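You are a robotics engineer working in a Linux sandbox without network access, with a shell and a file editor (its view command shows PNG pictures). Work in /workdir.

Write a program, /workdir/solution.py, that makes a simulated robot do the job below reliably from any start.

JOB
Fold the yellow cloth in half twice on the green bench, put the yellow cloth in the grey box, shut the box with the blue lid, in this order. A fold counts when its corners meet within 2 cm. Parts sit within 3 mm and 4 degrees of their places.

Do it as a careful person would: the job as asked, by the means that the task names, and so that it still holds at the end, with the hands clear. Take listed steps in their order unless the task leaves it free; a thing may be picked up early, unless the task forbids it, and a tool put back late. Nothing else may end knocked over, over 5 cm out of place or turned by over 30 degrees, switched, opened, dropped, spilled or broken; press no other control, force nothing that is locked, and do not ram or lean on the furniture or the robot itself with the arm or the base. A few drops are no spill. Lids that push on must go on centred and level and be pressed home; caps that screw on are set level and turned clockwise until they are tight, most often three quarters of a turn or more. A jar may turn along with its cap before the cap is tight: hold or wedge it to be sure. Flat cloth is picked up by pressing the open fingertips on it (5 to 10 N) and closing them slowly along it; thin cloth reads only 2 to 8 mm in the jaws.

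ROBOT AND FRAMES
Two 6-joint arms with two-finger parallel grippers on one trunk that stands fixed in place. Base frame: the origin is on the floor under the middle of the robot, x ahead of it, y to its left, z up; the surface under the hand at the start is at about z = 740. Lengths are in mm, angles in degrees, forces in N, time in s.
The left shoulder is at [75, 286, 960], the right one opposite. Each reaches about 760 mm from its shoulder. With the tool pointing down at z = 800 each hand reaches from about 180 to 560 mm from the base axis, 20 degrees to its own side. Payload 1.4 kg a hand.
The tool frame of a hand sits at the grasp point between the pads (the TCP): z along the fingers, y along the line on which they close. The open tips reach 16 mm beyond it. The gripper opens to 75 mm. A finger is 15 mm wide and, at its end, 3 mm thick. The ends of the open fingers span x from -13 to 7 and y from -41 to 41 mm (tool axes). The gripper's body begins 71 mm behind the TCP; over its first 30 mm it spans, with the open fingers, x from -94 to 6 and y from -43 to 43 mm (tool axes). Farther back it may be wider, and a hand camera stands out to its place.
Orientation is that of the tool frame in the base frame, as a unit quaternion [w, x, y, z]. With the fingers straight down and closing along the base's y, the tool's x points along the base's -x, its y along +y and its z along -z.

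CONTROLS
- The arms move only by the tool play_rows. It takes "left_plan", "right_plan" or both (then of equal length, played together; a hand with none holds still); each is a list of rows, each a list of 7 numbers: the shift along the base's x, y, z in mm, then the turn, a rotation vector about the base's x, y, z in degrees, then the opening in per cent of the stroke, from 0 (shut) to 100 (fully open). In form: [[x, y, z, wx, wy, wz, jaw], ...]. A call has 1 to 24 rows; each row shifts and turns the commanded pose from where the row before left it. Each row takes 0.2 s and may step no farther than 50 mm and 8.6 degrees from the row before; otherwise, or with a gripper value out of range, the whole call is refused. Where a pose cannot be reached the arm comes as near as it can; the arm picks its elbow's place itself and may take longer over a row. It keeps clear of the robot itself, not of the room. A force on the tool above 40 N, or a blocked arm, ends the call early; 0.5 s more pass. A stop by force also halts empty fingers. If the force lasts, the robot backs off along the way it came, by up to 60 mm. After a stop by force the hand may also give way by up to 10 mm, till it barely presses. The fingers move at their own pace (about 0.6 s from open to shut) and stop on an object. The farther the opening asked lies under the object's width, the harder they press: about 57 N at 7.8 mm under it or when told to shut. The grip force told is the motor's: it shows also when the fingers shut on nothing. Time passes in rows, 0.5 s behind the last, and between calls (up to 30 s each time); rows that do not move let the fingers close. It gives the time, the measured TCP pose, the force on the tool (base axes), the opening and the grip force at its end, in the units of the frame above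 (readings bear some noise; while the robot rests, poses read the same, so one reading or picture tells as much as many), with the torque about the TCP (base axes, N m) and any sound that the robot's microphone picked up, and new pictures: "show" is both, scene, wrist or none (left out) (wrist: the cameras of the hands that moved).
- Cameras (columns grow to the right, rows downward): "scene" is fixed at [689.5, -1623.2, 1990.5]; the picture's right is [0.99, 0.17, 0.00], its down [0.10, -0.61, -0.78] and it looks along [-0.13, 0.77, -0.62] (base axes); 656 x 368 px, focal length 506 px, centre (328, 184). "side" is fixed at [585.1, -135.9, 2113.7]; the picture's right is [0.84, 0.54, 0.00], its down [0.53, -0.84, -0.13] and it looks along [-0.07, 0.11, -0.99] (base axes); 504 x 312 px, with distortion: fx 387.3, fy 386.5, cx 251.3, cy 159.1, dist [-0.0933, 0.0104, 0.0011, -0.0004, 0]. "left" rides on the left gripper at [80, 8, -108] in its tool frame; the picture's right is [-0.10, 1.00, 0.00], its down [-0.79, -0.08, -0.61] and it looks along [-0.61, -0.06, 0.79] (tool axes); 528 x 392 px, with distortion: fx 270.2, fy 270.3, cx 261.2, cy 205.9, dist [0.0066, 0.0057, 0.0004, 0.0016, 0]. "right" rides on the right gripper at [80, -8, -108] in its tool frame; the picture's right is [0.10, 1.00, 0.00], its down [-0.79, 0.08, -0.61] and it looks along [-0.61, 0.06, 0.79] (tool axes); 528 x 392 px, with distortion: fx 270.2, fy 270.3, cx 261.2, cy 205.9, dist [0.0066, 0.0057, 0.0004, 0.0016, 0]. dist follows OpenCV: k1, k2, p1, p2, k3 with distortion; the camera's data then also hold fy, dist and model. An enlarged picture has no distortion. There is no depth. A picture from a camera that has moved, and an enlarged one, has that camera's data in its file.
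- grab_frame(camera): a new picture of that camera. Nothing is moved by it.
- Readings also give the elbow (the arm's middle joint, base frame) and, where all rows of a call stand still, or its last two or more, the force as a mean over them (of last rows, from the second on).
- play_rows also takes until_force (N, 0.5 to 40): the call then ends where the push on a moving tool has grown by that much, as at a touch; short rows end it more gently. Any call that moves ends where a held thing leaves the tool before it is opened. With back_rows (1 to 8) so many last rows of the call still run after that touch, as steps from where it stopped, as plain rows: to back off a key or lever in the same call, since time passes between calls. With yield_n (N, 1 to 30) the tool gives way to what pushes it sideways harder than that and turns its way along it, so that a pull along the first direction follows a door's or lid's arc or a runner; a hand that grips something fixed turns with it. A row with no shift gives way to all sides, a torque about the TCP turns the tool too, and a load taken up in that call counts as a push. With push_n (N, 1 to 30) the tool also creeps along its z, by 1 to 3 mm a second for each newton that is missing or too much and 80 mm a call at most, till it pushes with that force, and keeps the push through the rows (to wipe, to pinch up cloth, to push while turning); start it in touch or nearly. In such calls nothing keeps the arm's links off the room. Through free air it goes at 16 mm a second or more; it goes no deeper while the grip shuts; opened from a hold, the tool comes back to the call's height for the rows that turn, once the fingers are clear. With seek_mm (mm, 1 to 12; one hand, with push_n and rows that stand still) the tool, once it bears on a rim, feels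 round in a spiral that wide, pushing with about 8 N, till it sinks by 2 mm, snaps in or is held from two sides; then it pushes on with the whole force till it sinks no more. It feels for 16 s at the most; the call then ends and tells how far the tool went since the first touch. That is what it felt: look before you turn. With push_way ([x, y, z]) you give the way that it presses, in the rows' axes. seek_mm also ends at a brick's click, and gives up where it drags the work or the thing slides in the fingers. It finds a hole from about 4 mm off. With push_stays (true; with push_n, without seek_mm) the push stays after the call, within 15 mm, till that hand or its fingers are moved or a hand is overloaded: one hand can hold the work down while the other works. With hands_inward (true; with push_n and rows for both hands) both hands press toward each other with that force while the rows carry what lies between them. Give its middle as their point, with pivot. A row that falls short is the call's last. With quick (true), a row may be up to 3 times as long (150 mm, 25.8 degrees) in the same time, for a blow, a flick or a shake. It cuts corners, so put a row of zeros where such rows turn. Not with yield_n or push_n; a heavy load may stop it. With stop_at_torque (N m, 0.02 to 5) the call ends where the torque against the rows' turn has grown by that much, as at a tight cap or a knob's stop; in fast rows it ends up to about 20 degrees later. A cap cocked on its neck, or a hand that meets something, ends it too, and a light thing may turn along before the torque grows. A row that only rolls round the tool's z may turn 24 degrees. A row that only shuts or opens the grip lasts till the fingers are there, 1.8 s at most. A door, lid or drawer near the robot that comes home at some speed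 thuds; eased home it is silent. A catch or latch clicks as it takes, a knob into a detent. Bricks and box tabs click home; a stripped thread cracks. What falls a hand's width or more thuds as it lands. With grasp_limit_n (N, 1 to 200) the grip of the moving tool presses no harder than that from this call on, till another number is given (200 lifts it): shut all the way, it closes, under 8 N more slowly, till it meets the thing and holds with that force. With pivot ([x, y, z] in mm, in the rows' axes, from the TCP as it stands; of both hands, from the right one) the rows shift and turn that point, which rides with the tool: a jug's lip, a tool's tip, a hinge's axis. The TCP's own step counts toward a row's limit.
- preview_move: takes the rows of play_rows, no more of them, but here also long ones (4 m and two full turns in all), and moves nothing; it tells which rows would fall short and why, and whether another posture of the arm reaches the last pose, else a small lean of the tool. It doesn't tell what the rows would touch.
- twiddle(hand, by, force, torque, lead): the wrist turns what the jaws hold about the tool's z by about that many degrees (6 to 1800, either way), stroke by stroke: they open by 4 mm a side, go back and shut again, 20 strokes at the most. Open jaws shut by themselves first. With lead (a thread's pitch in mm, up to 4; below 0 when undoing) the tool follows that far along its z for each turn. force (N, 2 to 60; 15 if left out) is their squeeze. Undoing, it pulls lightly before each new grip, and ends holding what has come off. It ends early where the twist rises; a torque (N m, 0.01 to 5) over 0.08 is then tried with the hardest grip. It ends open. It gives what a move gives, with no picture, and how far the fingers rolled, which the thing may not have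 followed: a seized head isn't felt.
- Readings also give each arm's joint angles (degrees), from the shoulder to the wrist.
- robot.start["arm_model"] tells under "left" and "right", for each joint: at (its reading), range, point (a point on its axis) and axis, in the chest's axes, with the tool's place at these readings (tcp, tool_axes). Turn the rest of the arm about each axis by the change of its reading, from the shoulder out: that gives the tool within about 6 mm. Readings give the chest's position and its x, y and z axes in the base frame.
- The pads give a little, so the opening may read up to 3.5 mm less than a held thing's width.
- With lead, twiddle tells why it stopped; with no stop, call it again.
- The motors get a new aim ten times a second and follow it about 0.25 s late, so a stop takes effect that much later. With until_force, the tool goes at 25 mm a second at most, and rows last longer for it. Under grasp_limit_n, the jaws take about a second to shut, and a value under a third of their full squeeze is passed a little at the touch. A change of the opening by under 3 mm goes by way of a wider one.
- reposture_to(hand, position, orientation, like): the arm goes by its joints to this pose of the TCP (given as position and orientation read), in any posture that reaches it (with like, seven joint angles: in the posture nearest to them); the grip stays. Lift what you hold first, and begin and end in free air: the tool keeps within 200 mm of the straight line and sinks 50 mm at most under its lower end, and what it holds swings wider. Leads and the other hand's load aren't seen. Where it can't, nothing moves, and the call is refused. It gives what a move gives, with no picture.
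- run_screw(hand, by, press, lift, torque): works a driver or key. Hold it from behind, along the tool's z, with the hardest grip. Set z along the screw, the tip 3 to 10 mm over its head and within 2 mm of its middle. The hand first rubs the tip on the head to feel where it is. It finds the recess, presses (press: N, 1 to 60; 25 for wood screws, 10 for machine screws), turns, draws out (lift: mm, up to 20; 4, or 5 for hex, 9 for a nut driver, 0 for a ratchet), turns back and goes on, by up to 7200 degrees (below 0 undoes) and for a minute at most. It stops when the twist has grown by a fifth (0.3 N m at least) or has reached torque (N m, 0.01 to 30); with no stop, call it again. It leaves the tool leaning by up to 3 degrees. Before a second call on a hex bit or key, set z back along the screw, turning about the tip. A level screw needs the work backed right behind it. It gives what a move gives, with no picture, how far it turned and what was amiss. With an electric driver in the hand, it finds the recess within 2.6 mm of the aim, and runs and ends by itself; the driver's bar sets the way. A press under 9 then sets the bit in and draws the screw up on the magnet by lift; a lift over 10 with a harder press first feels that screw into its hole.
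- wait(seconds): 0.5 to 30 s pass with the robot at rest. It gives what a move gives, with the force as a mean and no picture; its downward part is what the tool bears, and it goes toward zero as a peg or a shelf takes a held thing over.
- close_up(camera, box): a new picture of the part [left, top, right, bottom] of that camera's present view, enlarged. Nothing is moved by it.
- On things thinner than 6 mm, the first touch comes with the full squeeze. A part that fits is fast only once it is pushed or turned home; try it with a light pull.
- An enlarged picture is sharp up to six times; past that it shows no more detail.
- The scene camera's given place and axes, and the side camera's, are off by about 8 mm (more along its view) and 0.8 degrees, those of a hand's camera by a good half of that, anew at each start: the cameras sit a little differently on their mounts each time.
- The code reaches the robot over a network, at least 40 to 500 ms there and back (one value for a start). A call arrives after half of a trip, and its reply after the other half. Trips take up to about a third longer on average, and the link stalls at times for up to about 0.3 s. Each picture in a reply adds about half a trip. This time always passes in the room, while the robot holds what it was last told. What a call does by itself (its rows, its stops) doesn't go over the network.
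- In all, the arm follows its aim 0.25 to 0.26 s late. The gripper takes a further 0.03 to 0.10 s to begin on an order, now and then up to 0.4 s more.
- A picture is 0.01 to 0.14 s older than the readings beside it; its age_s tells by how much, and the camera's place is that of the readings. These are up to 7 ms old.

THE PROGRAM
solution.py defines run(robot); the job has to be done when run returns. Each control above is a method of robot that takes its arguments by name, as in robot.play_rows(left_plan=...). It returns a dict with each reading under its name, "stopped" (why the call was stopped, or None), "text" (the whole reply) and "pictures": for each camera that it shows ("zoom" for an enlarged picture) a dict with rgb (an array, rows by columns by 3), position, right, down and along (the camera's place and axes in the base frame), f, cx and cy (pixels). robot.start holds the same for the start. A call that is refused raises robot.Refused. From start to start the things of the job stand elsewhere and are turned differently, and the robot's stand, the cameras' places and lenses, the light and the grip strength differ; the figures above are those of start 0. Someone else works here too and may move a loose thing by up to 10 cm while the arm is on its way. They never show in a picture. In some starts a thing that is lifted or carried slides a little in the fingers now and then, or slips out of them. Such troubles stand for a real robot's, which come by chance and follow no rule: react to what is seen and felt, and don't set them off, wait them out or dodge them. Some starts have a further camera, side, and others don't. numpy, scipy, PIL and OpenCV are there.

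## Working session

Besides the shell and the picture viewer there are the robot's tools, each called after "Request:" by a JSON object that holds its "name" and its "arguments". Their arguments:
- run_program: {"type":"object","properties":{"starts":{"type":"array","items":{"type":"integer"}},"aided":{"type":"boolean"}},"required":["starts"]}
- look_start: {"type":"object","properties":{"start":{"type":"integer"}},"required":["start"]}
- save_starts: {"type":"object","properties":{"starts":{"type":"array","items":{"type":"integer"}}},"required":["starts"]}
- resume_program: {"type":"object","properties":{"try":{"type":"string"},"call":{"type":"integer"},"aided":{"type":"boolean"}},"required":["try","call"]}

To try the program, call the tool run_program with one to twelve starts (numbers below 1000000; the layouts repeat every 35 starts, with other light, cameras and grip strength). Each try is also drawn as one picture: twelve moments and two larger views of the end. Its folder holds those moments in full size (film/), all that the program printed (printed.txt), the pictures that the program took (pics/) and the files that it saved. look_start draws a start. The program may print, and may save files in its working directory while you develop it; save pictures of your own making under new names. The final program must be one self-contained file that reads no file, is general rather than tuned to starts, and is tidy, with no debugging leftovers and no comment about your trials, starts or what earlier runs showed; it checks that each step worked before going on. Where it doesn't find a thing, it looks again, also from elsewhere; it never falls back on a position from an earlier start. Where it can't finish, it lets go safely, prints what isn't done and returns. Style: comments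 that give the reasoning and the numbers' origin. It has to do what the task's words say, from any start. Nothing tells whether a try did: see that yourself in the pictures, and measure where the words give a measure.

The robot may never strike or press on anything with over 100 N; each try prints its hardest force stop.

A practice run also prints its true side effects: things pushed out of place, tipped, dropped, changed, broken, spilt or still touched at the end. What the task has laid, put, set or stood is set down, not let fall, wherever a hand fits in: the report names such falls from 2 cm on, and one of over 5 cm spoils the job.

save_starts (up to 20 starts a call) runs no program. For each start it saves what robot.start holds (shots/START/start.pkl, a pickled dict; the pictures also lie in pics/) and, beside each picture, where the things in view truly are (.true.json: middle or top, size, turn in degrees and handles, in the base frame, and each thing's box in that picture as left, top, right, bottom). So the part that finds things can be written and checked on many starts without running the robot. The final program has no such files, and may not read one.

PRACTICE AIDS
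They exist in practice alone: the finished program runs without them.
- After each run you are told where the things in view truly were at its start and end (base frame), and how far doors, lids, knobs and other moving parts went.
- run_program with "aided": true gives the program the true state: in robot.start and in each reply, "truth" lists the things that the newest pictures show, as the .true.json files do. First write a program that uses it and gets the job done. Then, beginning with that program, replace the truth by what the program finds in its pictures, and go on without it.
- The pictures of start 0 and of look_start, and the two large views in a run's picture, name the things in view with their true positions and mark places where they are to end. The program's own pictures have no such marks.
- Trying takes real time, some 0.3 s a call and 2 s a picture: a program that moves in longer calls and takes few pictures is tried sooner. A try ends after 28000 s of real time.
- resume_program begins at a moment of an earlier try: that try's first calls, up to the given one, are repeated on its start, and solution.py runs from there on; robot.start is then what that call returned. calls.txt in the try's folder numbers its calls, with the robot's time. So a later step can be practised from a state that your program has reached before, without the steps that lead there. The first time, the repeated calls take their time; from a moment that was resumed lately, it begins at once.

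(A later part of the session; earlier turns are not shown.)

```bash
cd /workdir; cat dev/src_089/dbg.py
```

```text
import pickle, builtins, time
np.set_printoptions(precision=1,suppress=True,linewidth=220,legacy='1.25')
_LOG=open('log.txt','w'); _N=[0]; _T={}
def note(*a): builtins.print(*[round(float(x),2) if isinstance(x,(float,np.floating)) else x for x in a],file=_LOG,flush=True)
def keep(rgb,tag):
    _N[0]+=1; cv2.imwrite(f'z{_N[0]:02d}_{tag}.png',rgb[...,::-1])
def snap(rig,arm,tag):
    v=rig.look(arm); keep(v.rgb,tag+'_'+arm.name[0]); return v
def show(rig,tag,arms=None,goal=None):
    for a in arms or rig.arms:
        g=''
        if goal: G=goal[a]; g=('err',a.tip()-G[0],turn_vector(a.pose()[1]@G[1].T))
        note(tag,a.name[0],rig.reply['time_s'],a.tip(),*g,'F',a.force,'w',a.width)
def zoom(rig,cam,P,mm,tag=''):
    p=rig.start0['pictures'][cam]
    c=View(p).pixels(P)[0]; r=mm*p['f']/np.linalg.norm(np.array(P)-p['position']); h,w=p['rgb'].shape[:2]
    rr=rig.robot.close_up(camera=cam,box=[int(max(0,c[0]-r)),int(max(0,c[1]-r*.7)),int(min(w,c[0]+r)),int(min(h,c[1]+r*.7))])
    keep(rr['pictures']['zoom']['rgb'],tag)
def truth(rig,tag):
    r=rig.robot.grab_frame(camera='right')
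    for t in r.get('truth',[]):
        if t['name'] in('blue lid','grey box'): note('  truth',tag,t['name'],t['centre'],t['yaw'],t['tilt'],t['foot_top_z'])
class Counter:
    def __init__(s,robot): s._r=robot; s.n=0; s.t=0
    def __getattr__(s,k):
        v=getattr(s._r,k)
        if callable(v) and k!='Refused':
            def f(**kw):
                s.n+=1; r=v(**kw); s.t=r.get('time_s',s.t)
                for t in r.get('truth',[]):
                    if 'centre' in t:
                        o=_T.get(t['name'])
                        if o is None or np.linalg.norm(np.array(o)-t['centre'])>(1.5 if t['name']=='grey box' else 8):
                            note('  [moved]',s.n,s.t,t['name'],t['centre'],t.get('yaw','')); _T[t['name']]=t['centre']
                snd=[l for l in r.get('text','').split('\n') if 'sound' in l or 'heard' in l]
                if snd: note('  [sound]',s.n,s.t,snd)
                return r
            return f
        return v
def begin(rig):
    rig.start0=rig.robot.start; rig.robot=Counter(rig.robot); note('cameras',rig.fixed)
def checkpoint(rig,name,**kw):
    rig.hold(rig.arms[:1],[rig.arms[0].jaw])
    st={k:v for k,v in rig.start0.items()}; st['pictures']={c:{k:(v if k!='rgb' else np.zeros_like(v)) for k,v in p.items()} for c,p in st['pictures'].items()}
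    pickle.dump(dict(start=st,arms=[(a.errors,a.command,a.jaw) for a in rig.arms],bench=rig.bench,free=rig.free,places=rig.places,n=rig.robot.n,kw=kw),open(f'{name}_{rig.robot.n}.ck','wb'))
    note('CHECKPOINT',name,'call',rig.robot.n)
def resume(robot):
    import base64,zlib,types
    d=pickle.loads(zlib.decompress(base64.b64decode(CK)))
    rig=Rig(types.SimpleNamespace(start=d['start'])); rig.robot=Counter(robot); rig.robot.n=d['n']; rig.bench=d['bench']; rig.reply=robot.start
    rig.start0=d['start']; rig.free=d['free']; rig.places=d['places']
    for a,(e,c,j) in zip(rig.arms,d['arms']): a.errors,a.command,a.jaw=e,c,j; a.read(robot.start); a.adrift=False
    return rig,d['kw']
def draw(rig,views,sheet,tag,marks=(),size=220):
    c=sheet.middle; g=np.stack(np.meshgrid(np.arange(size,-size,-1.),np.arange(size,-size,-1.),2.0,indexing='ij'),-1)[:,:,0]+c
    for v in views:
        px=v.pixels(g).reshape(2*size,2*size,2).astype(np.float32)
        im=cv2.remap(v.rgb,px[...,0],px[...,1],cv2.INTER_CUBIC)
        P=lambda p:(int(size-(p[1]-c[1])),int(size-(p[0]-c[0])))
        for k in range(4):
            for t in np.linspace(0,1,21): cv2.circle(im,P(sheet.on_edge(k,t)),1,(255,0,0),-1)
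        for m in marks: cv2.circle(im,P(m),3,(0,0,255),-1)
        keep(im,tag+'_'+(v.arm.name[0] if v.arm else 'f'))
def closeup(rig,arm,P,tag,z=3,half=45,step=.2):
    v=View(rig.start0['pictures'][arm.name],arm); c=v.pixels(P)[0]
    r=half*1.5*v.focal/np.linalg.norm(P-v.place)
    box=[int(max(0,c[0]-r)),int(max(0,c[1]-r)),int(min(528,c[0]+r)),int(min(392,c[1]+r))]
    if box[2]-box[0]<20 or box[3]-box[1]<20: return
    pic=rig.robot.close_up(camera=arm.name,box=box)['pictures']['zoom']; w=View(pic,arm)
    ax=np.arange(half,-half,-step); g=np.stack(np.meshgrid(ax,ax,z,indexing='ij'),-1)[:,:,0]+P
    px=w.pixels(g).reshape(len(ax),len(ax),2).astype(np.float32); im=cv2.remap(w.rgb,px[...,0],px[...,1],cv2.INTER_CUBIC)
    n=int(10/step); im=np.clip(im.astype(np.float32)*2.6-1.6*cv2.GaussianBlur(im,(0,0),1.2/step),0,255).astype(np.uint8); im[n//2::n,n//2::n]=(255,0,0); im[n//2+1::n,n//2::n]=(255,0,0); im[n//2::n,n//2+1::n]=(255,0,0); im[n//2+1::n,n//2+1::n]=(255,0,0); keep(im,tag)
def corner_views(rig,sheet,folds,loose):
    if not folds: return
    k=sheet.facing(loose); P=sorted((sheet.corners[k],sheet.corners[(k+1)%4]),key=lambda p:-p[1])
    if folds==1:
        goals={a:viewpoint(a,p,240,-30*a.side,-5,14) for a,p in zip(rig.arms,P)}
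        view_from(rig,goals)
        for a,p in zip(rig.arms,P): closeup(rig,a,p,'Xc1',half=35)
    else:
        a=rig.right
        rig.travel({rig.left:rig.home(rig.left),a:viewpoint(a,sheet.middle+[-10,0,0],320,0,-12,18)},75)
        closeup(rig,a,sheet.middle,'Xpacket',half=110,step=.4)
        side=getattr(rig,'open_side',None)
        if side:
            a=rig.left if side>0 else rig.right; w=rig.way; o=np.cross(UP,w)*side; C=max(sheet.corners,key=lambda p:p@(w+o))
            rig.travel({rig.right:rig.home(rig.right)})
            rig.travel(eased({a:(C-25*w+10*o+45*UP,hand_axes(bearing(w)-80*side,25))}),75)
            v=View(rig.start0['pictures'][a.name],a); c=v.pixels(C)[0]; r=35*v.focal/np.linalg.norm(C-v.place)
            pic=rig.robot.close_up(camera=a.name,box=[int(max(0,c[0]-r)),int(max(0,c[1]-r)),int(min(528,c[0]+r)),int(min(392,c[1]+r))])['pictures']['zoom']
            im=pic['rgb'].copy(); w=View(pic,a)
            for p in w.pixels([C+i*rig.way+j*o+4*UP for i in range(-40,41,10) for j in range(-40,41,10)]): cv2.circle(im,(int(p[0]),int(p[1])),2,(255,0,0),-1)
            keep(im[::-1,::-1],'Xside')
def box_view(rig):
    a=rig.right; B=rig.places['box']
    rig.travel({a:viewpoint(a,B+[-10,0,-30],330,0,-12,18)},75)
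    closeup(rig,a,B+[0,0,-41],'Xbox',half=105,step=.4)
def underside(rig,P):
    pass
def tipzoom(rig,arm,tag,w=70):
    v=View(rig.start0['pictures'][arm.name],arm); c=v.pixels(arm.tip())[0]
    pic=rig.robot.close_up(camera=arm.name,box=[int(c[0]-w*1.1),int(max(0,c[1]-w*1.2)),int(c[0]+w*1.1),int(min(392,c[1]+w*0.7))])['pictures']['zoom']
    keep(pic['rgb'][::-1,::-1],tag+'_'+arm.name[0])
LAYOUTS={0: [379.0, -26.0, 392.0, 344.0], 1: [479.0, -72.0, 436.0, 246.0], 2: [447.0, -26.0, 412.0, 326.0], 3: [392.0, 21.0, 432.0, 356.0], 4: [375.0, 2.0, 519.0, 420.0], 5: [485.0, -31.0, 489.0, 315.0], 6: [558.0, -131.0, 626.0, 242.0], 7: [515.0, -38.0, 479.0, 251.0], 8: [514.0, -42.0, 570.0, 317.0], 9: [396.0, -46.0, 459.0, 301.0], 10: [380.0, -56.0, 454.0, 301.0], 11: [448.0, -67.0, 377.0, 327.0], 12: [458.0, -19.0, 472.0, 371.0], 13: [426.0, -17.0, 504.0, 355.0], 14: [416.0, -40.0, 440.0, 389.0], 15: [434.0, -15.0, 448.0, 346.0], 16: [424.0, -136.0, 404.0, 256.0], 17: [499.0, -89.0, 532.0, 323.0], 18: [547.0, -85.0, 544.0, 221.0], 19: [464.0, -10.0, 498.0, 382.0], 20: [449.0, 33.0, 538.0, 372.0], 21: [493.0, -42.0, 443.0, 329.0], 22: [412.0, -37.0, 371.0, 266.0], 23: [369.0, -37.0, 507.0, 324.0], 24: [454.0, -19.0, 629.0, 313.0], 25: [417.0, -14.0, 407.0, 409.0], 26: [469.0, -140.0, 509.0, 220.0], 27: [583.0, 47.0, 559.0, 362.0], 28: [524.0, 39.0, 567.0, 370.0], 29: [447.0, -70.0, 516.0, 322.0], 30: [489.0, -28.0, 411.0, 296.0], 31: [427.0, -10.0, 512.0, 299.0], 32: [478.0, -69.0, 513.0, 307.0], 33: [400.0, 29.0, 527.0, 418.0], 34: [455.0, -25.0, 583.0, 277.0]}
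def which(robot):
    if 'truth' not in robot.start: return -1
    t={k['name']:k for k in robot.start['truth']}; c=[*t['yellow cloth']['centre'][:2],*t['blue lid']['centre'][:2]]
    return min(LAYOUTS,key=lambda n:np.abs(np.array(LAYOUTS[n])-c).sum())

def rect(rig,arm,C,u,w,half,step,z=3,sharp=True):
    """rectified close-up round C; picture up = u, picture left = w"""
    v=View(rig.start0['pictures'][arm.name],arm); px=v.pixels([C+a*half*u+b*half*w for a in(-1,1) for b in(-1,1)])
    box=np.r_[np.maximum(px.min(0)-2,0),np.minimum(px.max(0)+2,[528,392])].astype(int).tolist(); n=int(2*half/step)
    if box[2]-box[0]<12 or box[3]-box[1]<12: return np.zeros((n,n,3),np.uint8)
    z_=View(rig.robot.close_up(camera=arm.name,box=box)['pictures']['zoom'],arm)
    ax=half-step*np.arange(n); g=C+ax[:,None,None]*u+ax[None,:,None]*w+z*UP
    px=z_.pixels(g).reshape(n,n,2).astype(np.float32); im=cv2.remap(z_.rgb,px[...,0],px[...,1],cv2.INTER_CUBIC)
    im=np.clip(im.astype(np.float32)*2.4-1.4*cv2.GaussianBlur(im,(0,0),5),0,255).astype(np.uint8)
    for a in np.arange(5,2*half,10):
        for b in np.arange(5,2*half,10): i,j=int(a/step),int(b/step); im[i:i+2,j:j+2]=(255,0,0)
    return im
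_E=[]
def ev_add(im):
    _E.append(cv2.resize(im,(int(300*im.shape[1]/im.shape[0]),300),interpolation=cv2.INTER_AREA)); cv2.imwrite('ev.png',np.hstack(_E)[...,::-1])
def ev_strip(rig,s):
    a=rig.left; k=s.facing(heading(135)); n=s.normals[k]; al=np.cross(n,UP); ims=[]
    rig.travel({rig.right:rig.home(rig.right),a:viewpoint(a,s.on_edge(k)+10*n,250,bearing(-n),0,14)},75)
    for C in (s.corners[k]-8*al,s.on_edge(k),s.corners[(k+1)%4]+8*al): ims.append(rect(rig,a,C-5*n,al,n,25,.25,2))
    ev_add(np.vstack(ims))
def ev_packet(rig,s):
    a=rig.right; f=P['final']; X=heading(f); Y=heading(90+f)
    rig.travel({rig.left:rig.home(rig.left),a:viewpoint(a,s.middle+[0,-20,0],330,0,-12,18)},75)
    ev_add(rect(rig,a,s.middle,X,Y,105,.5))
    a=rig.left; C=max(s.corners,key=lambda p:p@(X+Y)); rig.travel({rig.right:rig.home(rig.right)})
    rig.travel(eased({a:(C-25*X+10*Y+45*UP,hand_axes(-100+f,22))}),75)
    ev_add(rect(rig,a,C-12*X-12*Y,X,Y,35,.2))
def ev_box(rig):
    a=rig.right; B=rig.places['box'][0]-41*UP; Y=heading(90)
    rig.travel({a:viewpoint(a,B+[-10,0,10],330,0,-12,18)},75)
    ev_add(rect(rig,a,B,AHEAD,Y,105,.5))
    C=np.array([66 if P['spine']==1 else -66,66,0])
    rig.travel({a:viewpoint(a,B+C,200,0,-22,14)},75)
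    ev_add(rect(rig,a,B+C,AHEAD,Y,35,.2))
def hang(rig,f,drop):
    if not P.get('stages'): return
    a=rig.left; X=heading(f); Y=heading(f+90); C=a.tip()+15*Y-drop*UP
    v=View(rig.start0['pictures'][a.name],a); c=v.pixels(C)[0]; r=45*v.focal/np.linalg.norm(C-v.place)
    pic=rig.robot.close_up(camera=a.name,box=[int(max(0,c[0]-r)),int(max(0,c[1]-r)),int(min(528,c[0]+r)),int(min(392,c[1]+r))])['pictures']['zoom']
    ev_add(pic['rgb'])
def stage(rig,f,d):
    if not P.get('stages'): return
    a=rig.left; X=heading(f); Y=heading(f+90); C=a.tip()*[1,1,0]+UP*rig.bench+d*X
    ev_add(rect(rig,a,C,X,Y,45,.25))
def ez(rig,arm,w=95):
    if not P.get('ez'): return
    v=View(rig.start0['pictures'][arm.name],arm); c=v.pixels(arm.tip())[0]
    pic=rig.robot.close_up(camera=arm.name,box=[int(c[0]-w),int(max(0,c[1]-w*1.3)),int(c[0]+w),int(min(392,c[1]+w*0.7))])['pictures']['zoom']
    ev_add(pic['rgb'])
def ev_packet(rig,s,B=None):
    a=rig.right; f=0 if B is not None else P['final']; X=heading(f); Y=heading(90+f); M=s.middle if B is None else B
    rig.travel({rig.left:rig.home(rig.left),a:viewpoint(a,M+[0,-10,0],330,0,-12,18)},75)
    ev_add(rect(rig,a,M,X,Y,105,.5))
    C=max(s.corners,key=lambda p:p@(X+Y))-10*(X+Y) if B is None else B+68*(X-Y)
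    rig.travel({a:viewpoint(a,C,200,30 if B is None else -30,-15,18)},75)
    ev_add(rect(rig,a,C,X,Y,35,.2,5))
def ev_box(rig): ev_packet(rig,None,rig.places['box'][0]-41*UP)
def cz(rig,arm,C,mm):
    v=View(rig.start0['pictures'][arm.name],arm); c=v.pixels(C)[0]; r=mm*v.focal/np.linalg.norm(C-v.place)
    box=[int(max(0,c[0]-r)),int(max(0,c[1]-r)),int(min(528,c[0]+r)),int(min(392,c[1]+r))]
    if box[2]-box[0]<12 or box[3]-box[1]<12: return ev_add(np.zeros((300,300,3),np.uint8))
    pic=rig.robot.close_up(camera=arm.name,box=box)['pictures']['zoom']; im=pic['rgb']; w=View(pic,arm)
    im=np.clip(im.astype(np.float32)*2.4-1.4*cv2.GaussianBlur(im,(0,0),5),0,255).astype(np.uint8)
    L=int(20*w.focal/np.linalg.norm(C-w.place)); im[-14:-10,10:10+L]=(255,0,0); ev_add(im)
def ev_fin(rig,way):
    if not P.get('fin'): return
    a=rig.left; C=rig.right.tip()+18*heading(way)
    for d,yaw,tilt in((150,way-105,35),(150,way-90,35),(180,way-90,35),(180,way-75,30)):
        g={a:(C-d*heading(yaw)+10*UP,hand_axes(yaw,tilt))}
        if a.reaches(*g[a]) and rig.allows([g]): break
    rig.travel(g,75); cz(rig,a,C,45); rig.travel({a:rig.home(a)})
def ev_spike(rig,C):
    a=rig.left; yaw=-70; rig.travel({rig.right:rig.home(rig.right)})
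    g=eased({a:(C-70*heading(yaw)+35*UP,hand_axes(yaw,38))})
    rig.travel(raised(g,60),75); rig.move([g],80); cz(rig,a,C+10*UP,45); _E[-1]=_E[-1][::-1,::-1]; rig.move([raised(g,80)],80); rig.travel({a:rig.home(a)})
def overhead(rig,M,tag):
    p=rig.start0['pictures']['side']; c=View(p).pixels(M)[0]; r=135*p['f']/np.linalg.norm(M-p['position'])
    v=View(rig.robot.close_up(camera='side',box=[int(c[0]-r),int(c[1]-r),int(c[0]+r),int(c[1]+r)])['pictures']['zoom'])
    ax=110-.5*np.arange(440); g=M+ax[:,None,None]*AHEAD+ax[None,:,None]*heading(90)+8*UP
    px=v.pixels(g).reshape(440,440,2).astype(np.float32); cv2.imwrite(f'o_{tag}.png',cv2.remap(v.rgb,px[...,0],px[...,1],cv2.INTER_CUBIC)[...,::-1])
def relays(rig,site,size,span,path):
    if not P.get('relays'): return path
    import json
    def pic(n,v):
        overhead(rig,(rig.left.tip()+rig.right.tip())/2*[1,1,0]+UP*rig.bench+75*AHEAD,n); note('RELAY',json.dumps([n,v,rig.left.width,rig.right.width]))
    pic(0,{}); base=dict(P); R=np.random.default_rng(int(abs(rig.start0['pictures']['scene']['position'][0])*1000)+P.get('seed',0))
    for n in range(1,P['count']+1):
        for _ in range(6):
            v={k:x[R.integers(len(x))] for k,x in P['relays'].items()}
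            P.update(base); P.update(v); path=strip_path(rig,site,size,span)
            up=[pair(rig,site+[x,0,z],0,span,(24,24),22) for x,z in((-20,70),(30,130),(70,175))]
            if rig.allows([eased(p) for p in up+path]): break
        else: break
        carry(rig,up+[path[0]],100)
        carry(rig,path[1:],P['speed']); pic(n,v)
    return path
D=dict(off=1.5,lean1=10,drag1=30,push=15,down=6,oi=4,si=7,far=12,near=28,opening=38,force=6,pull=0,lean2=45,rehigh=10,extra=4,reopen=54,deep=22,drag=90,skim=30,low=16,diag=-10,off2=0,final=0,slope=10,askew=0,relow=6,reshift=8,entry=-45,out=200,hang=170,cross=62,end=78,wiggle=0,twist=0,slack=0,
       depth=34,gtilt=8,gforce=6,ltilt=22,htilt=18,fwd=14,peel=0.3,glow=8,length=175,trail=40,bdrag=30,deeper=0,reopen2=75,fin=1,steps=(9,),slide=1,lean0=22,slope0=0,mid=34,slope2=0,tiltl=24,tiltr=24,twistl=0,speed=50)
def low_view(rig,a,C,direction,dist=170,high=85,mm=42):
    best=None
    for dd in (0,8,16,24,32):
      d=direction+dd*(1 if direction<-90 else 0)*a.side
      for yaw in d+np.array([0,15,-15,25,-25,32,-32]):
        for tilt in (30,20,38,10,0):
            rot=hand_axes(yaw,tilt); cam=C*[1,1,0]+UP*(rig.bench+high)-dist*heading(d); tip=cam+rot@(TIP-a.mount[0])
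            if tip[2]<rig.bench+32: cam=cam+UP*(rig.bench+32-tip[2]); tip=cam+rot@(TIP-a.mount[0])
            l=(C-cam)@(rot@a.mount[1]); u,v=l[:2]/l[2]
            if l[2]>0 and abs(u)<.72 and -.55<v<.1 and a.reaches(tip,rot,4):
                c=dd*2+cam[2]-rig.bench-high
                if best is None or c<best[0]: best=c,tip,rot
    if best is None: return ev_add(np.zeros((300,450,3),np.uint8))
    g={a:best[1:]}; rig.travel(raised(g,50),75); rig.move([g],90)
    v=View(rig.start0['pictures'][a.name],a); c=v.pixels(C+10*UP)[0]; r=mm*v.focal/((C-v.place)@v.axes[:,2])*1.2
    box=[int(max(0,c[0]-r)),int(max(0,c[1]-r)),int(min(528,c[0]+r)),int(min(392,c[1]+r))]
    w=View(rig.robot.close_up(camera=a.name,box=box)['pictures']['zoom'],a)
    s=unit(C+10*UP-w.place); R=unit(np.cross(s,UP)); U=np.cross(R,s); st=.18
    g_=C+10*UP+(mm-st*np.arange(int(2*mm/st)))[None,:,None]*-R+(27-st*np.arange(300))[:,None,None]*U
    px=w.pixels(g_).reshape(*g_.shape[:2],2).astype(np.float32); im=cv2.remap(w.rgb,px[...,0],px[...,1],cv2.INTER_CUBIC)
    im=np.clip(im.astype(np.float32)*2.6-1.6*cv2.GaussianBlur(im,(0,0),6),0,255).astype(np.uint8)
    for k in range(0,im.shape[1]-2,1):
        if int(k*st/10)!=int((k+1)*st/10): im[-12:,k:k+2]=(255,0,0); im[:6,k:k+2]=(255,0,0)
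    cv2.putText(im,f'{bearing(s):.0f} {np.degrees(np.arcsin(-s[2])):.0f}',(im.shape[1]-90,24),0,.6,(255,255,255),1)
    ev_add(im); rig.move([raised(g,60)],90)
def ev_corner(rig,s):
    a=rig.left; X=heading(P['final']); Y=heading(P['final']+90); C=max(s.corners,key=lambda p:p@(X+Y))-10*(X+Y)
    rig.travel({rig.right:rig.home(rig.right),a:rig.home(a)})
    overhead(rig,s.middle,'e'); im=cv2.imread('o_e.png')[...,::-1]; ev_add(np.clip(im*3.-2.*cv2.GaussianBlur(im,(0,0),3),0,255).astype(np.uint8))
    low_view(rig,a,C,-90+P['final']); rig.travel({a:rig.home(a)})

def ev_strip(rig,s):
    a=rig.left; k=s.facing(heading(135)); n=s.normals[k]; al=np.cross(n,UP); ims=[]
    rig.travel({rig.right:rig.home(rig.right),a:viewpoint(a,s.on_edge(k)+10*n,250,bearing(-n),0,14)},75)
    for C in (s.corners[k]-8*al,s.on_edge(k),s.corners[(k+1)%4]+8*al): ims.append(rect(rig,a,C-5*n,al,n,25,.25,2))
    ev_add(np.hstack([i[:,:140] for i in ims]))

D.update(sa=0,sb=0,sc=0,slope1=0,skim1=15,mid1=30,low1=16,slack1=0,slack1a=0,twist1=0,toe1=0,speed1=50)
def over_tile(rig,M,u,w,half=32,step=.4):
    p=rig.start0['pictures']['side']; c=View(p).pixels(M)[0]; r=80*p['f']/np.linalg.norm(M-p['position'])
    v=View(rig.robot.close_up(camera='side',box=[int(c[0]-r),int(c[1]-r),int(c[0]+r),int(c[1]+r)])['pictures']['zoom'])
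    G=lambda M,h,st:(M+(h-st*np.arange(int(2*h/st)))[:,None,None]*u+(h-st*np.arange(int(2*h/st)))[None,:,None]*w+3*UP)
    g=G(M,55,1.); y=v.at(v.yellow,v.pixels(g)).reshape(g.shape[:2]); pts=g[y]
    if len(pts): M=M+(np.percentile((pts-M)@u,99)-14)*u+(np.percentile((pts-M)@w,99)-14)*w
    g=G(M,half,step); px=v.pixels(g).reshape(*g.shape[:2],2).astype(np.float32); im=cv2.remap(v.rgb,px[...,0],px[...,1],cv2.INTER_CUBIC)
    return np.clip(im*3.5-2.5*cv2.GaussianBlur(im,(0,0),4),0,255).astype(np.uint8)
def strip_pic(rig,site,angle,size,tag):
    w=-heading(angle); al=heading(angle+90); M=site+w*size/4
    a=over_tile(rig,M+al*(size/2-10),al,w); b=over_tile(rig,M-al*(size/2-10),-al,w)
    im=np.vstack([a,b[::-1]]); cv2.putText(im,tag,(2,165),0,.45,(255,255,255),1); _N[0]+=1; cv2.imwrite(f's_{_N[0]:02d}.png',im[...,::-1])
def relays1(rig,site,angle,size,span,path):
    if not P.get('relays1'): return path
    strip_pic(rig,site,angle,size,'base'); base=dict(P)
    for v in P['relays1']:
        P.update(base); P.update(v); path=strip_laying(rig,site,angle,size,span)
        up=[pair(rig,site+x*heading(angle)+z*UP,angle,span,(10,10)) for x,z in((20,70),(-30,130),(-70,185))]
        if not rig.allows([eased(p) for p in up+path]): note('SKIP',v); continue
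        carry(rig,up+[path[0]],100)
        carry(rig,path[1:],P['speed1']); strip_pic(rig,site,angle,size,','.join(f'{k}={x}' for k,x in v.items()))
    return path

D.update(toes=(32,-16),toes2=(0,0),sa=20,sb=10,slope1=-15,open1=36,offs=(0.5,-1),reshift=-1,reopen=54,depth=32,steps=(0,8,7,6),all4=5.1,final=0,push=15)
class Done(BaseException): pass
def setup(rig):
    global P
    robot=rig.robot; begin(rig); V=VAR.get(which(robot),{}); R=np.random.default_rng(int(abs(robot.start['pictures']['scene']['position'][0])*1000)); V={**{k:v[R.integers(len(v))] for k,v in VAR.get('rand',{}).items()},**V}; P={**D,**VAR.get('all',{}),**V}; note('VAR',V)
def stage(rig,n,x):
    if n==1 and P.get('evs'): ev_strip(rig,x)
    if n==2:
        ev_corner(rig,x)
        if P.get('only2'): raise Done
    if n==3:
        grip,way=x; a=rig.right; M=rig.places['cloth']; rig.travel({a:rig.home(a)}); overhead(rig,M,'q'); im=cv2.imread('o_q.png')[...,::-1]; ev_add(np.clip(im*3.-2.*cv2.GaussianBlur(im,(0,0),3),0,255).astype(np.uint8))
        if P.get('spike'): ev_spike(rig,grip+18*heading(way))
        rig.travel(eased({a:(grip+70*UP,hand_axes(way,10))}),65)
    if n==4:
        ev_box(rig)
        if P.get('only4'): raise Done
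def tz(rig, arm, C=None, mm=42):
    C = arm.tip() * [1, 1, 0] + (rig.bench + 8) * UP if C is None else C
    v=View(rig.start0['pictures'][arm.name],arm); c=v.pixels(C)[0]; r=mm*v.focal/((C-v.place)@v.axes[:,2])
    pic=rig.robot.close_up(camera=arm.name,box=[int(max(0,c[0]-r)),int(max(0,c[1]-r*.75)),int(min(528,c[0]+r)),int(min(392,c[1]+r*.75))])['pictures']['zoom']; im=pic['rgb']
    im=np.clip(im.astype(np.float32)*2.6-1.6*cv2.GaussianBlur(im,(0,0),5),0,255).astype(np.uint8); ev_add(im[::-1,::-1])

D.update(i=13,f=4,h=25,slope=0,near=30,twist=0,slack=0)
def relays(rig,site,span,path):
    if not P.get('relays'): return path
    def pic(tag):
        im=over_tile(rig,site+rig.size/4*np.array([1,1,0])-[10,10,0],AHEAD,heading(90),30,.4); cv2.putText(im,tag,(2,145),0,.4,(255,255,255),1); _N[0]+=1; cv2.imwrite(f's_{_N[0]:02d}.png',im[...,::-1])
    pic('first'); base=dict(P)
    for v in P['relays']:
        P.update(base); P.update(v); path=packet_laying(rig,site,span)
        up=[pair(rig,site+[x,0,z],0,span,(24,24),22) for x,z in((-20,70),(30,120),(70,150))]
        if not rig.allows([eased(p) for p in up+path]): note('SKIP',v); _N[0]+=1; cv2.imwrite(f's_{_N[0]:02d}.png',np.zeros((150,150,3),np.uint8)); continue
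        carry(rig,up+[path[0]],100)
        carry(rig,path[1:],50); pic(','.join(f'{k}={x}' for k,x in v.items()))
    return path

D.update(along=0,skew=0,ptoes=(0,0))
def ev_corner(rig,s):
    a=rig.left; X=AHEAD; Y=heading(90); C=max(s.corners,key=lambda p:p@(X+Y))-10*(X+Y)
    rig.travel({rig.right:rig.home(rig.right),a:rig.home(a)})
    overhead(rig,s.middle,'e'); im=cv2.imread('o_e.png')[...,::-1]; ev_add(np.clip(im*3.-2.*cv2.GaussianBlur(im,(0,0),3),0,255).astype(np.uint8))
    im=over_tile(rig,C,X,Y,30,.2)
    for k in range(25,300,50):
        for j in range(25,300,50): im[k:k+3,j:j+3]=(255,0,0)
    ev_add(im)
    low_view(rig,a,C,-90); rig.travel({a:rig.home(a)})

D.update(m=1)
def ev_corner(rig,s):
    m=P['m']; a=rig.arms[m<0]; X=AHEAD; Y=heading(90*m); C=max(s.corners,key=lambda p:p@(X+Y))-10*(X+Y)
    rig.travel({b:rig.home(b) for b in rig.arms})
    overhead(rig,s.middle,'e'); im=cv2.imread('o_e.png')[:,::m,::-1]; ev_add(np.clip(im*3.-2.*cv2.GaussianBlur(im,(0,0),3),0,255).astype(np.uint8))
    im=over_tile(rig,C,X,Y,30,.2)
    for k in range(25,300,50):
        for j in range(25,300,50): im[k:k+3,j:j+3]=(255,0,0)
    ev_add(im)
    if P.get('low',1): low_view(rig,a,C,-90*m,150,95); _E[-1]=_E[-1][:,::m]; rig.travel({a:rig.home(a)})
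D.update(open2=75)
```

```bash
cd /workdir; cat dev/e39.py; diff dev/src_089/a_base.py src/a_base.py; diff dev/src_089/b_job.py src/b_job.py;  diff dev/src_089/d_lid.py src/d_lid.py
```

```text
def let_go(rig): raise Done
D.update(diag=0,along=0,low=0,axis=25,extra=0,bias=1,roll=1,least=18,drag=70,gforce=6)
def tz(*a,**k): pass
def ev_corner(rig,s):
    C=max(s.corners,key=lambda p:p@[1,1,0])-[10,10,0]
    rig.travel({b:rig.home(b) for b in rig.arms})
    im=over_tile(rig,C,AHEAD,heading(90),30,.2)
    for k in range(25,300,50):
        for j in range(25,300,50): im[k:k+3,j:j+3]=(255,0,0)
    ev_add(im)
def side_look(rig,C,way,mm=45):
    a=rig.left
    for yaw,tilt,d,h in [(way-90-k,t,d,h) for k in (35,25,15,0) for t in (40,30,20) for d,h in((95,30),(115,30),(115,50))]:
        g={a:(C*[1,1,0]+UP*(rig.bench+h)-d*heading(yaw),hand_axes(yaw,tilt))}
        if a.reaches(*g[a],4) and rig.allows([raised(g,40),g]): break
    else: note('no side view'); return
    note('side',yaw-way,tilt,d,h)
    rig.travel(raised(g,40),75); rig.move([g],80); rig.hold([a],[75]); cz(rig,a,C,mm); _E[-1]=_E[-1][::-1,::-1]; rig.move([raised(g,60)],80); rig.travel({a:rig.home(a)})

D.update(w0=46,shove=22,tforce=4,side=3,troll=4,tway=12,ta=10,chord=69,axis=45)
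def corner_outline(rig,corner,way,back):
    arm=rig.right
    above = {arm: (corner - back + 35 * UP, hand_axes(way, 8))}
    rig.move([raised(above, 25)], 100, STROKE) if np.linalg.norm(arm.tip()-corner)<100 else rig.travel({**raised(above, 35), rig.left: rig.home(rig.left)}, STROKE)
    rig.move([eased(above)], 70)
    rig.settle(eased(above), 2)
    view=rig.look(arm)
    seen = view.on_level(view.cloth_border(1), corner[2] + 3)
    return seen[np.linalg.norm(seen-corner, axis=1) < 80]-3*UP
def even_up(rig, packet):
    arm = rig.right
    k = int(np.argmax((packet.corners - packet.middle) @ heading(45)))
    way = bearing(packet.normals[k] + packet.normals[k - 1]) - 45 + P['tway']
    left=heading(way+90)
    seen=corner_outline(rig,packet.corners[k],way,25*heading(way)+15*left)
    reach=seen@heading(way+55); top=seen[reach>np.percentile(reach,99)].mean(0)
    w0=P['w0']; pin=top-P['ta']*heading(way)-(w0-3)*left+1.5*UP
    rot=arm.ease(pin+w0/2*left,turn(-P['troll']*heading(way))@hand_axes(way,8))[0]
    at=lambda jaw:{arm:(pin+jaw/2*left,rot)}
    rig.move([shifted(at(w0),20*UP),shifted(at(w0),9*UP)],60,w0); rig.settle(shifted(at(w0),9*UP))
    rig.press(at(w0),P['tforce'])
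    jaws=list(np.linspace(w0,w0-3-P['shove'],8)[1:]); jaws+=jaws[-1:]*2
    rig.play({arm:[arm.order(*at(j)[arm],-P['tforce']*UP-P['side']*left) for j in jaws]},jaws)
    got=lambda:(top-arm.tip())@left-arm.width/2
    note('tent',top-packet.corners[k],'pushed',got(),'w',arm.width,'z',arm.tip()[2]-rig.bench)
    P['ez']=1; ez(rig,arm)
    arm.trim=np.zeros(6); here={arm:(arm.tip(),rot)}
    rig.move([shifted(here,6*UP),raised(here,40)],40)
    return top-P['shove']*left, way-P['tway']+45
def find_grip(rig, corner, way):
    way+=P['axis']-45
    seen=corner_outline(rig,corner,way,25*heading(way))-corner
    along,cross=seen@heading(way),seen@heading(way+90)
    tip=np.percentile(along,99.5)
    depth=max([d for d in range(5,50) if np.ptp(cross[along>tip-d-3])<P['chord']],default=5)
    band=cross[along>tip-depth-3]
    note('corner',way,tip,depth,band.min(),band.max())
    return corner+(tip-depth)*heading(way)+(band.min()+band.max())/2*heading(way+90), way
def gather(rig, grip, way):
    arm = rig.right
    grips = eased({arm: (grip, hand_axes(way, 8))})
    rig.move([shifted(grips, 35 * UP), shifted(grips, 9 * UP)], 60, STROKE)
    rig.settle(shifted(grips, 9 * UP))
    rig.press(grips, P['gforce'])
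    rig.hold([arm],list(np.linspace(STROKE, 0, 20)[1:]) + [0, 0])
    note('gather',arm.width)
    arm.trim = np.zeros(6)
    rig.move([grips], 60)
    return grips
def top_view(rig,C):
    a=rig.right
    rig.travel({a:viewpoint(a,C,220,30,-18,18)},75); rig.robot.wait(seconds=10)
    ev_add(rect(rig,a,C,AHEAD,heading(90),37.5,.25,5))
def stow(rig):
    a=rig.right; packet=inspect(rig); C,way=even_up(rig,packet)
    top_view(rig,C-10*heading(45)); rig.travel({a:rig.home(a)}); low_view(rig,rig.left,C,-110,150,75,32)
    grip,way=find_grip(rig,C,way)
    grips=gather(rig,grip,way)
    rig.move([eased(shifted(grips,60*UP-18*heading(45)))],60); side_look(rig,grip+45*UP,45); note('gather lifted',a.width)
    grips=eased(shifted(grips,4*UP+10*heading(45))); rig.move([shifted(grips,12*UP-8*heading(45)),grips],50)
    rig.hold([a], [8, 14, 20, 26, 26]); rig.move([raised(grips, 40), raised(grips, 80)], 60)
    C=grips[a][0]*[1,1,0]+UP*rig.bench+22*heading(way)
    top_view(rig,C-5*heading(45)); rig.travel({a:rig.home(a)})
    low_view(rig,rig.left,C,-110,150,75,32)
    raise Done
179,180c179,180
<         camera, palm = place + rot @ self.mount[0] - self.base, place - 100 * rot[:, 2] - self.base
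<         clear = (camera[0] > 130 or camera[2] > -40) and palm[0] > 170
---
>         camera, palm = place + rot @ self.mount[0] - self.base, place - 160 * rot[:, 2]
>         clear = (camera[0] > 138 or camera[2] > 50) and palm[0] > (252 if abs(palm[1]) < 200 else 225)
167c167
<     steps = [(fold, 8, "fold the cloth in half twice"), (stow, 6, "put the cloth in the box"), (shut, 10, "shut the box")]
---
>     steps = [(fold, 12, "fold the cloth in half twice"), (stow, 6, "put the cloth in the box"), (shut, 10, "shut the box")]
```

```bash
cd /workdir; cp -r src dev/src_095; sed -n 1,60p src/c_cloth.py; grep -n "def pinch_strip" -A48 src/c_cloth.py; cat dev/ev.py; ls runs | cut -c1-3 | uniq -c | tail -32 | tr '\n' ' '; ls runs/087_start1
```

```text
def pair(rig, middle, angle, span, tilts, lean=0.0):
    across = heading(angle + 90)
    return {arm: (middle + arm.side * span / 2 * across, turn(-lean * across) @ hand_axes(angle - 90 * arm.side, tilt))
            for arm, tilt in zip(rig.arms, tilts)}


def in_reach(poses, spare):
    return all(arm.reaches(tip + 8 * UP + spare * way, rot, 4.0)
               for arm, (tip, rot) in poses.items() for way in (unit((tip - arm.base) * [1, 1, 0]), -AHEAD))


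def pinch(rig, grips, opening):
    """Shuts the pressing fingers slowly; where they stall on the way, presses less and shuts them again."""
    for lift in (0, 1, 3):
        if lift:
            note("stalled", [arm.width for arm in grips])  #D
            rig.move([shifted(grips, lift * UP)], 40)
        rig.hold(list(grips), list(np.linspace(opening, 0, 2 + int(opening / 6))[1:]) + [0, 0])
        opening = max(arm.width for arm in grips)
        if opening < 14:
            break
    for arm in grips:
        arm.trim = np.zeros(6)


def part(rig, poses):
    """Takes the hands up and away from each other."""
    rig.move([raised({arm: (tip + 40 * rot[:, 0] * [1, 1, 0], rot) for arm, (tip, rot) in poses.items()}, 70)], 70)


def unpinch(rig, grips, opening):
    rig.move([shifted(grips, 5 * UP)], 40)
    rig.hold(list(grips), list(np.linspace(0, opening, 8)[1:]) + [opening])
    rig.move([raised(grips, 30)], 70)
    part(rig, shifted(grips, 30 * UP))


def carry(rig, stations, speed):
    rig.move([eased(poses) for poses in stations], speed)
    show(rig, "carry", list(stations[0]), stations[-1])  #D
    if min(arm.width for arm in stations[0]) < EMPTY:
        raise Trouble("the cloth slipped out of the fingers")


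def in_line(rig, middle, angle, span, tilts, lean=0.0):
    """Both hands turned alike on a line, the left one ahead of the right one."""
    line = heading(angle)
    return {arm: (middle + arm.side * span / 2 * line, turn(lean * line) @ hand_axes(angle, tilt)) for arm, tilt in zip(rig.arms, tilts)}


def sheet_line(sheet):
    far = sheet.facing(AHEAD)
    ends = [sheet.on_edge(k) - 12 * sheet.normals[k] for k in (far, (far + 2) % 4)]
    line = ends[0] - ends[1]
    return (ends[0] + ends[1]) / 2 + UP, bearing(line), np.linalg.norm(line)


def sheet_tilts(rig, middle, angle, span, spare):
    tilts = [next((tilt for tilt in choices if in_reach({arm: in_line(rig, middle, angle, span, (tilt, tilt))[arm]}, spare)), None)
             for arm, choices in zip(rig.arms, (range(18, 46, 3), range(20, -1, -4)))]
251:def pinch_strip(rig, ends, out):
252-    left, right = ends
253-    near = strip_grips(rig, ends, (-6, -4), 26)
254-    rig.move([near], 80)
255-    rig.settle(near, 2)
256-    for arm, inward in zip(ends, (-out, out)):
257-        shift = edge_shift(rig.look(arm), ends[arm], inward, 40, 1)
258-        note("edge again", arm.name, shift)  #D
259-        if shift is None:
260-            raise Trouble("the cloth has been moved")
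261-        ends[arm] = ends[arm] + shift * inward
262-    insets = P["i"], P["si"]
263-    grips = strip_grips(rig, ends, insets, 1)
264-    rig.move([shifted(grips, 9 * UP)], 60)
265-    rig.settle(shifted(grips, 9 * UP))
266-    rig.press({left: grips[left]}, P["f"])
267-    rig.press({right: grips[right]}, P["force"])
268-    pinch(rig, {right: grips[right]}, STROKE)
269-    span = np.linalg.norm(grips[left][0] - grips[right][0])
270-    slack = span - math.sqrt(span ** 2 - (STROKE / 2) ** 2 - P["h"] ** 2)
271-    rig.move([{right: strip_grips(rig, ends, (0, P["si"] + inward), high, (30, tilt))[right]}
272-              for inward, high, tilt in ((3, 1, 14), (slack, P["h"], 24))], 40)
273-    tz(rig, left, ends[left] + 8 * UP, 50)  #D
274-    pinch(rig, {left: grips[left]}, STROKE)
275-    tz(rig, left, left.tip() + 15 * out, 50); note("yaws", [round(wrap(bearing(grips[a][1][:, 1]) - bearing(out) - 90, 180), 1) for a in rig.arms], round(bearing(out)))  #D
276-    flaps = [length for length in reaches_from(rig, left, -30 * out, np.cross(out, UP)) if length is not None]
277-    note("extents", flaps, left.width, right.width)  #D
278-    if not (2.4 < left.width < 14 and 1.5 < right.width < 14 and max(flaps, default=0) < rig.size / 2 - 14):
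279-        unpinch(rig, grips, STROKE)
280-        raise Trouble("the fingers did not get both layers")
281-    rig.move([{left: grips[left]}], 40)
282-    return grips
283-
284-
285-def fold_strip(rig, strip):
286-    if rig.places["box"] is None:
287-        locate(rig, BOX, rig.right)
288-    ends, out = strip_ends(rig, strip)
289-    rig.travel(strip_grips(rig, ends, (-10, -10), 70), STROKE)
290-    site = packet_site(rig)
291-    a, b = (tip for tip, _ in pinch_strip(rig, ends, out).values())
292-    middle, angle, span = (a + b) / 2, bearing(out) - 90, np.linalg.norm(a - b)
293-    path = packet_laying(rig, site, span)
294-    over = np.mean([tip for tip, _ in path[0].values()], axis=0)
295-    top = over[2] - middle[2]
296-    carry(rig, [pair(rig, middle + high * UP, angle, span, tilts) for high, tilts in ((30, (30, 22)), (60, (24, 24)), (100, (24, 24)), (top, (24, 24)))], 70)
297-    start = middle + top * UP
298-    carry(rig, [pair(rig, start + t * (over - start) + 25 * math.sin(math.pi * t) ** 0.5 * UP, (1 - t) * angle, span, (24, 24), t * 22)
299-                for t in (0.15, 0.5, 0.85)] + [path[0]], 90)
import sys,glob,cv2,numpy as np,os
runs=sorted(os.listdir('/workdir/runs')); n=sys.argv[1] if len(sys.argv)>1 and sys.argv[1]!='-' else runs[-1][:3]
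ds=sorted(glob.glob(f'/workdir/runs/{n}_*'),key=lambda d:int(d.split('start')[-1]))
if len(sys.argv)>2: ds=ds[int(sys.argv[2]):int(sys.argv[3])]
ims=[]
for d in ds:
    if os.path.exists(d+'/ev.png'):
        im=cv2.imread(d+'/ev.png'); im=cv2.resize(im,None,fx=float(os.environ.get("S",.7)),fy=float(os.environ.get("S",.7)),interpolation=cv2.INTER_AREA); cv2.putText(im,d.split('start')[-1],(3,20),0,0.7,(255,255,255),2); ims.append(im[:,:int(os.environ.get("X",1900))])
W=max(i.shape[1] for i in ims); ims=[np.pad(i,((0,3),(0,W+4-i.shape[1]),(0,0))) for i in ims]
c=max(1,1750//W)
while len(ims)%c: ims.append(ims[0]*0)
cv2.imwrite('/workdir/dev/m.png',np.vstack([np.hstack(ims[k:k+c]) for k in range(0,len(ims),c)]))
     10 064      12 065      10 066      10 067       6 068      10 069      10 070       1 071       6 072      12 073      12 074      12 075      12 076      12 077      12 078      12 079      12 080      12 081      12 082       7 083      12 084      12 085      12 086      12 087      12 088      12 089      12 090      12 091       4 092      12 093      12 094      12 095 calls.txt
ev.png
film
film.png
log.txt
o_e.png
o_q.png
pics
printed.txt
solution.py
z01_inspect_l.png
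z02_inspect_r.png
z03_inspect_l.png
z04_inspect_r.png
z05_inspect_l.png
z06_inspect_r.png
```

```bash
cd /workdir; for n in $(seq 78 91); do d=$(ls -d runs/0${n}_* | head -1); echo "$n: $(grep '^VAR=' $d/solution.py | cut -c1-420)"; done; S=.6 python3 dev/ev.py 087 0 12
```

```text
78: VAR={**{n:dict(o_l=66) for n in (1,3,5,8)},**{n:dict(diag=0,h=35) for n in (2,7,10,12)}}
79: VAR={**{n:dict(h=40) for n in (1,3,5,8)},**{n:dict(o_l=45,h=40,slope=-8) for n in (2,7,10,12)}}
80: VAR={'all':dict(relays=[dict(diag=15),dict(diag=-35),dict(slope=14),dict(slope=-14),dict(toes2=(12,12)),dict(toes2=(-12,-12)),dict(twist=10),dict(twist=-10),dict()])}
81: VAR={**{n:dict(skew=4.5) for n in (0,2,7,10)},**{n:dict(skew=8,si=9) for n in (1,4,9,12)},**{n:dict(ptoes=(10,10),si=10,i=15) for n in (3,8,13,14)}}
82: VAR={**{k:dict(skew=2) for k in (0,2,4,8,10,13)},**{k:dict(skew=0,along=0) for k in (1,3,7,9,12,14)}}
83: VAR={**{k:dict(skew=4.5) for k in (2,10,13)},**{k:dict(skew=0) for k in (1,3,12,14)}}
84: VAR={**{k:dict(m=-1) for k in (0,1,2,3,7,8,10,12)},**{k:dict(diag=55) for k in (4,9,13,14)}}
85: VAR={**{k:dict(m=-1) for k in (0,2,3,10,12,14)},**{k:dict(m=1) for k in (4,9,13,15,22,23)}}
86: VAR={**{k:dict(ex=8,i=5) for k in (0,1,2)},**{k:dict(ex=12,i=6) for k in (3,4,7)},**{k:dict(ex=12,i=8) for k in (8,9,10)},**{k:dict(ex=16,i=8) for k in (12,13,14)}}
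87: VAR={**{k:dict(gd=34,axis=45) for k in (1,2,3)},**{k:dict(gd=42,axis=45) for k in (4,8,9)},**{k:dict(gd=32,axis=35) for k in (10,12,13)},**{k:dict(gd=40,axis=35) for k in (14,22,23)}}
88: VAR={**{k:dict(axis=25,extra=0,bias=1) for k in (1,2,3)},**{k:dict(axis=25,extra=9,bias=1) for k in (4,8,9)},**{k:dict(axis=10,extra=0,least=22,bias=1,roll=2) for k in (10,12,13)},**{k:dict(axis=35,extra=0,bias=.8) for k in (14,22,23)}}
89: VAR={**{k:dict(w0=46) for k in (1,2,3,4)},**{k:dict(w0=46,shove=28,tforce=6,side=5) for k in (8,9,10,12)},**{k:dict(w0=64,shove=28,troll=3) for k in (13,14,22,23)}}
90: VAR={**{k:dict(i=16) for k in (1,2,3,4)},**{k:dict(i=23) for k in (8,9,10,12)},**{k:dict(i=30,near=34) for k in (13,14,22,23)}}
91: VAR={}
```

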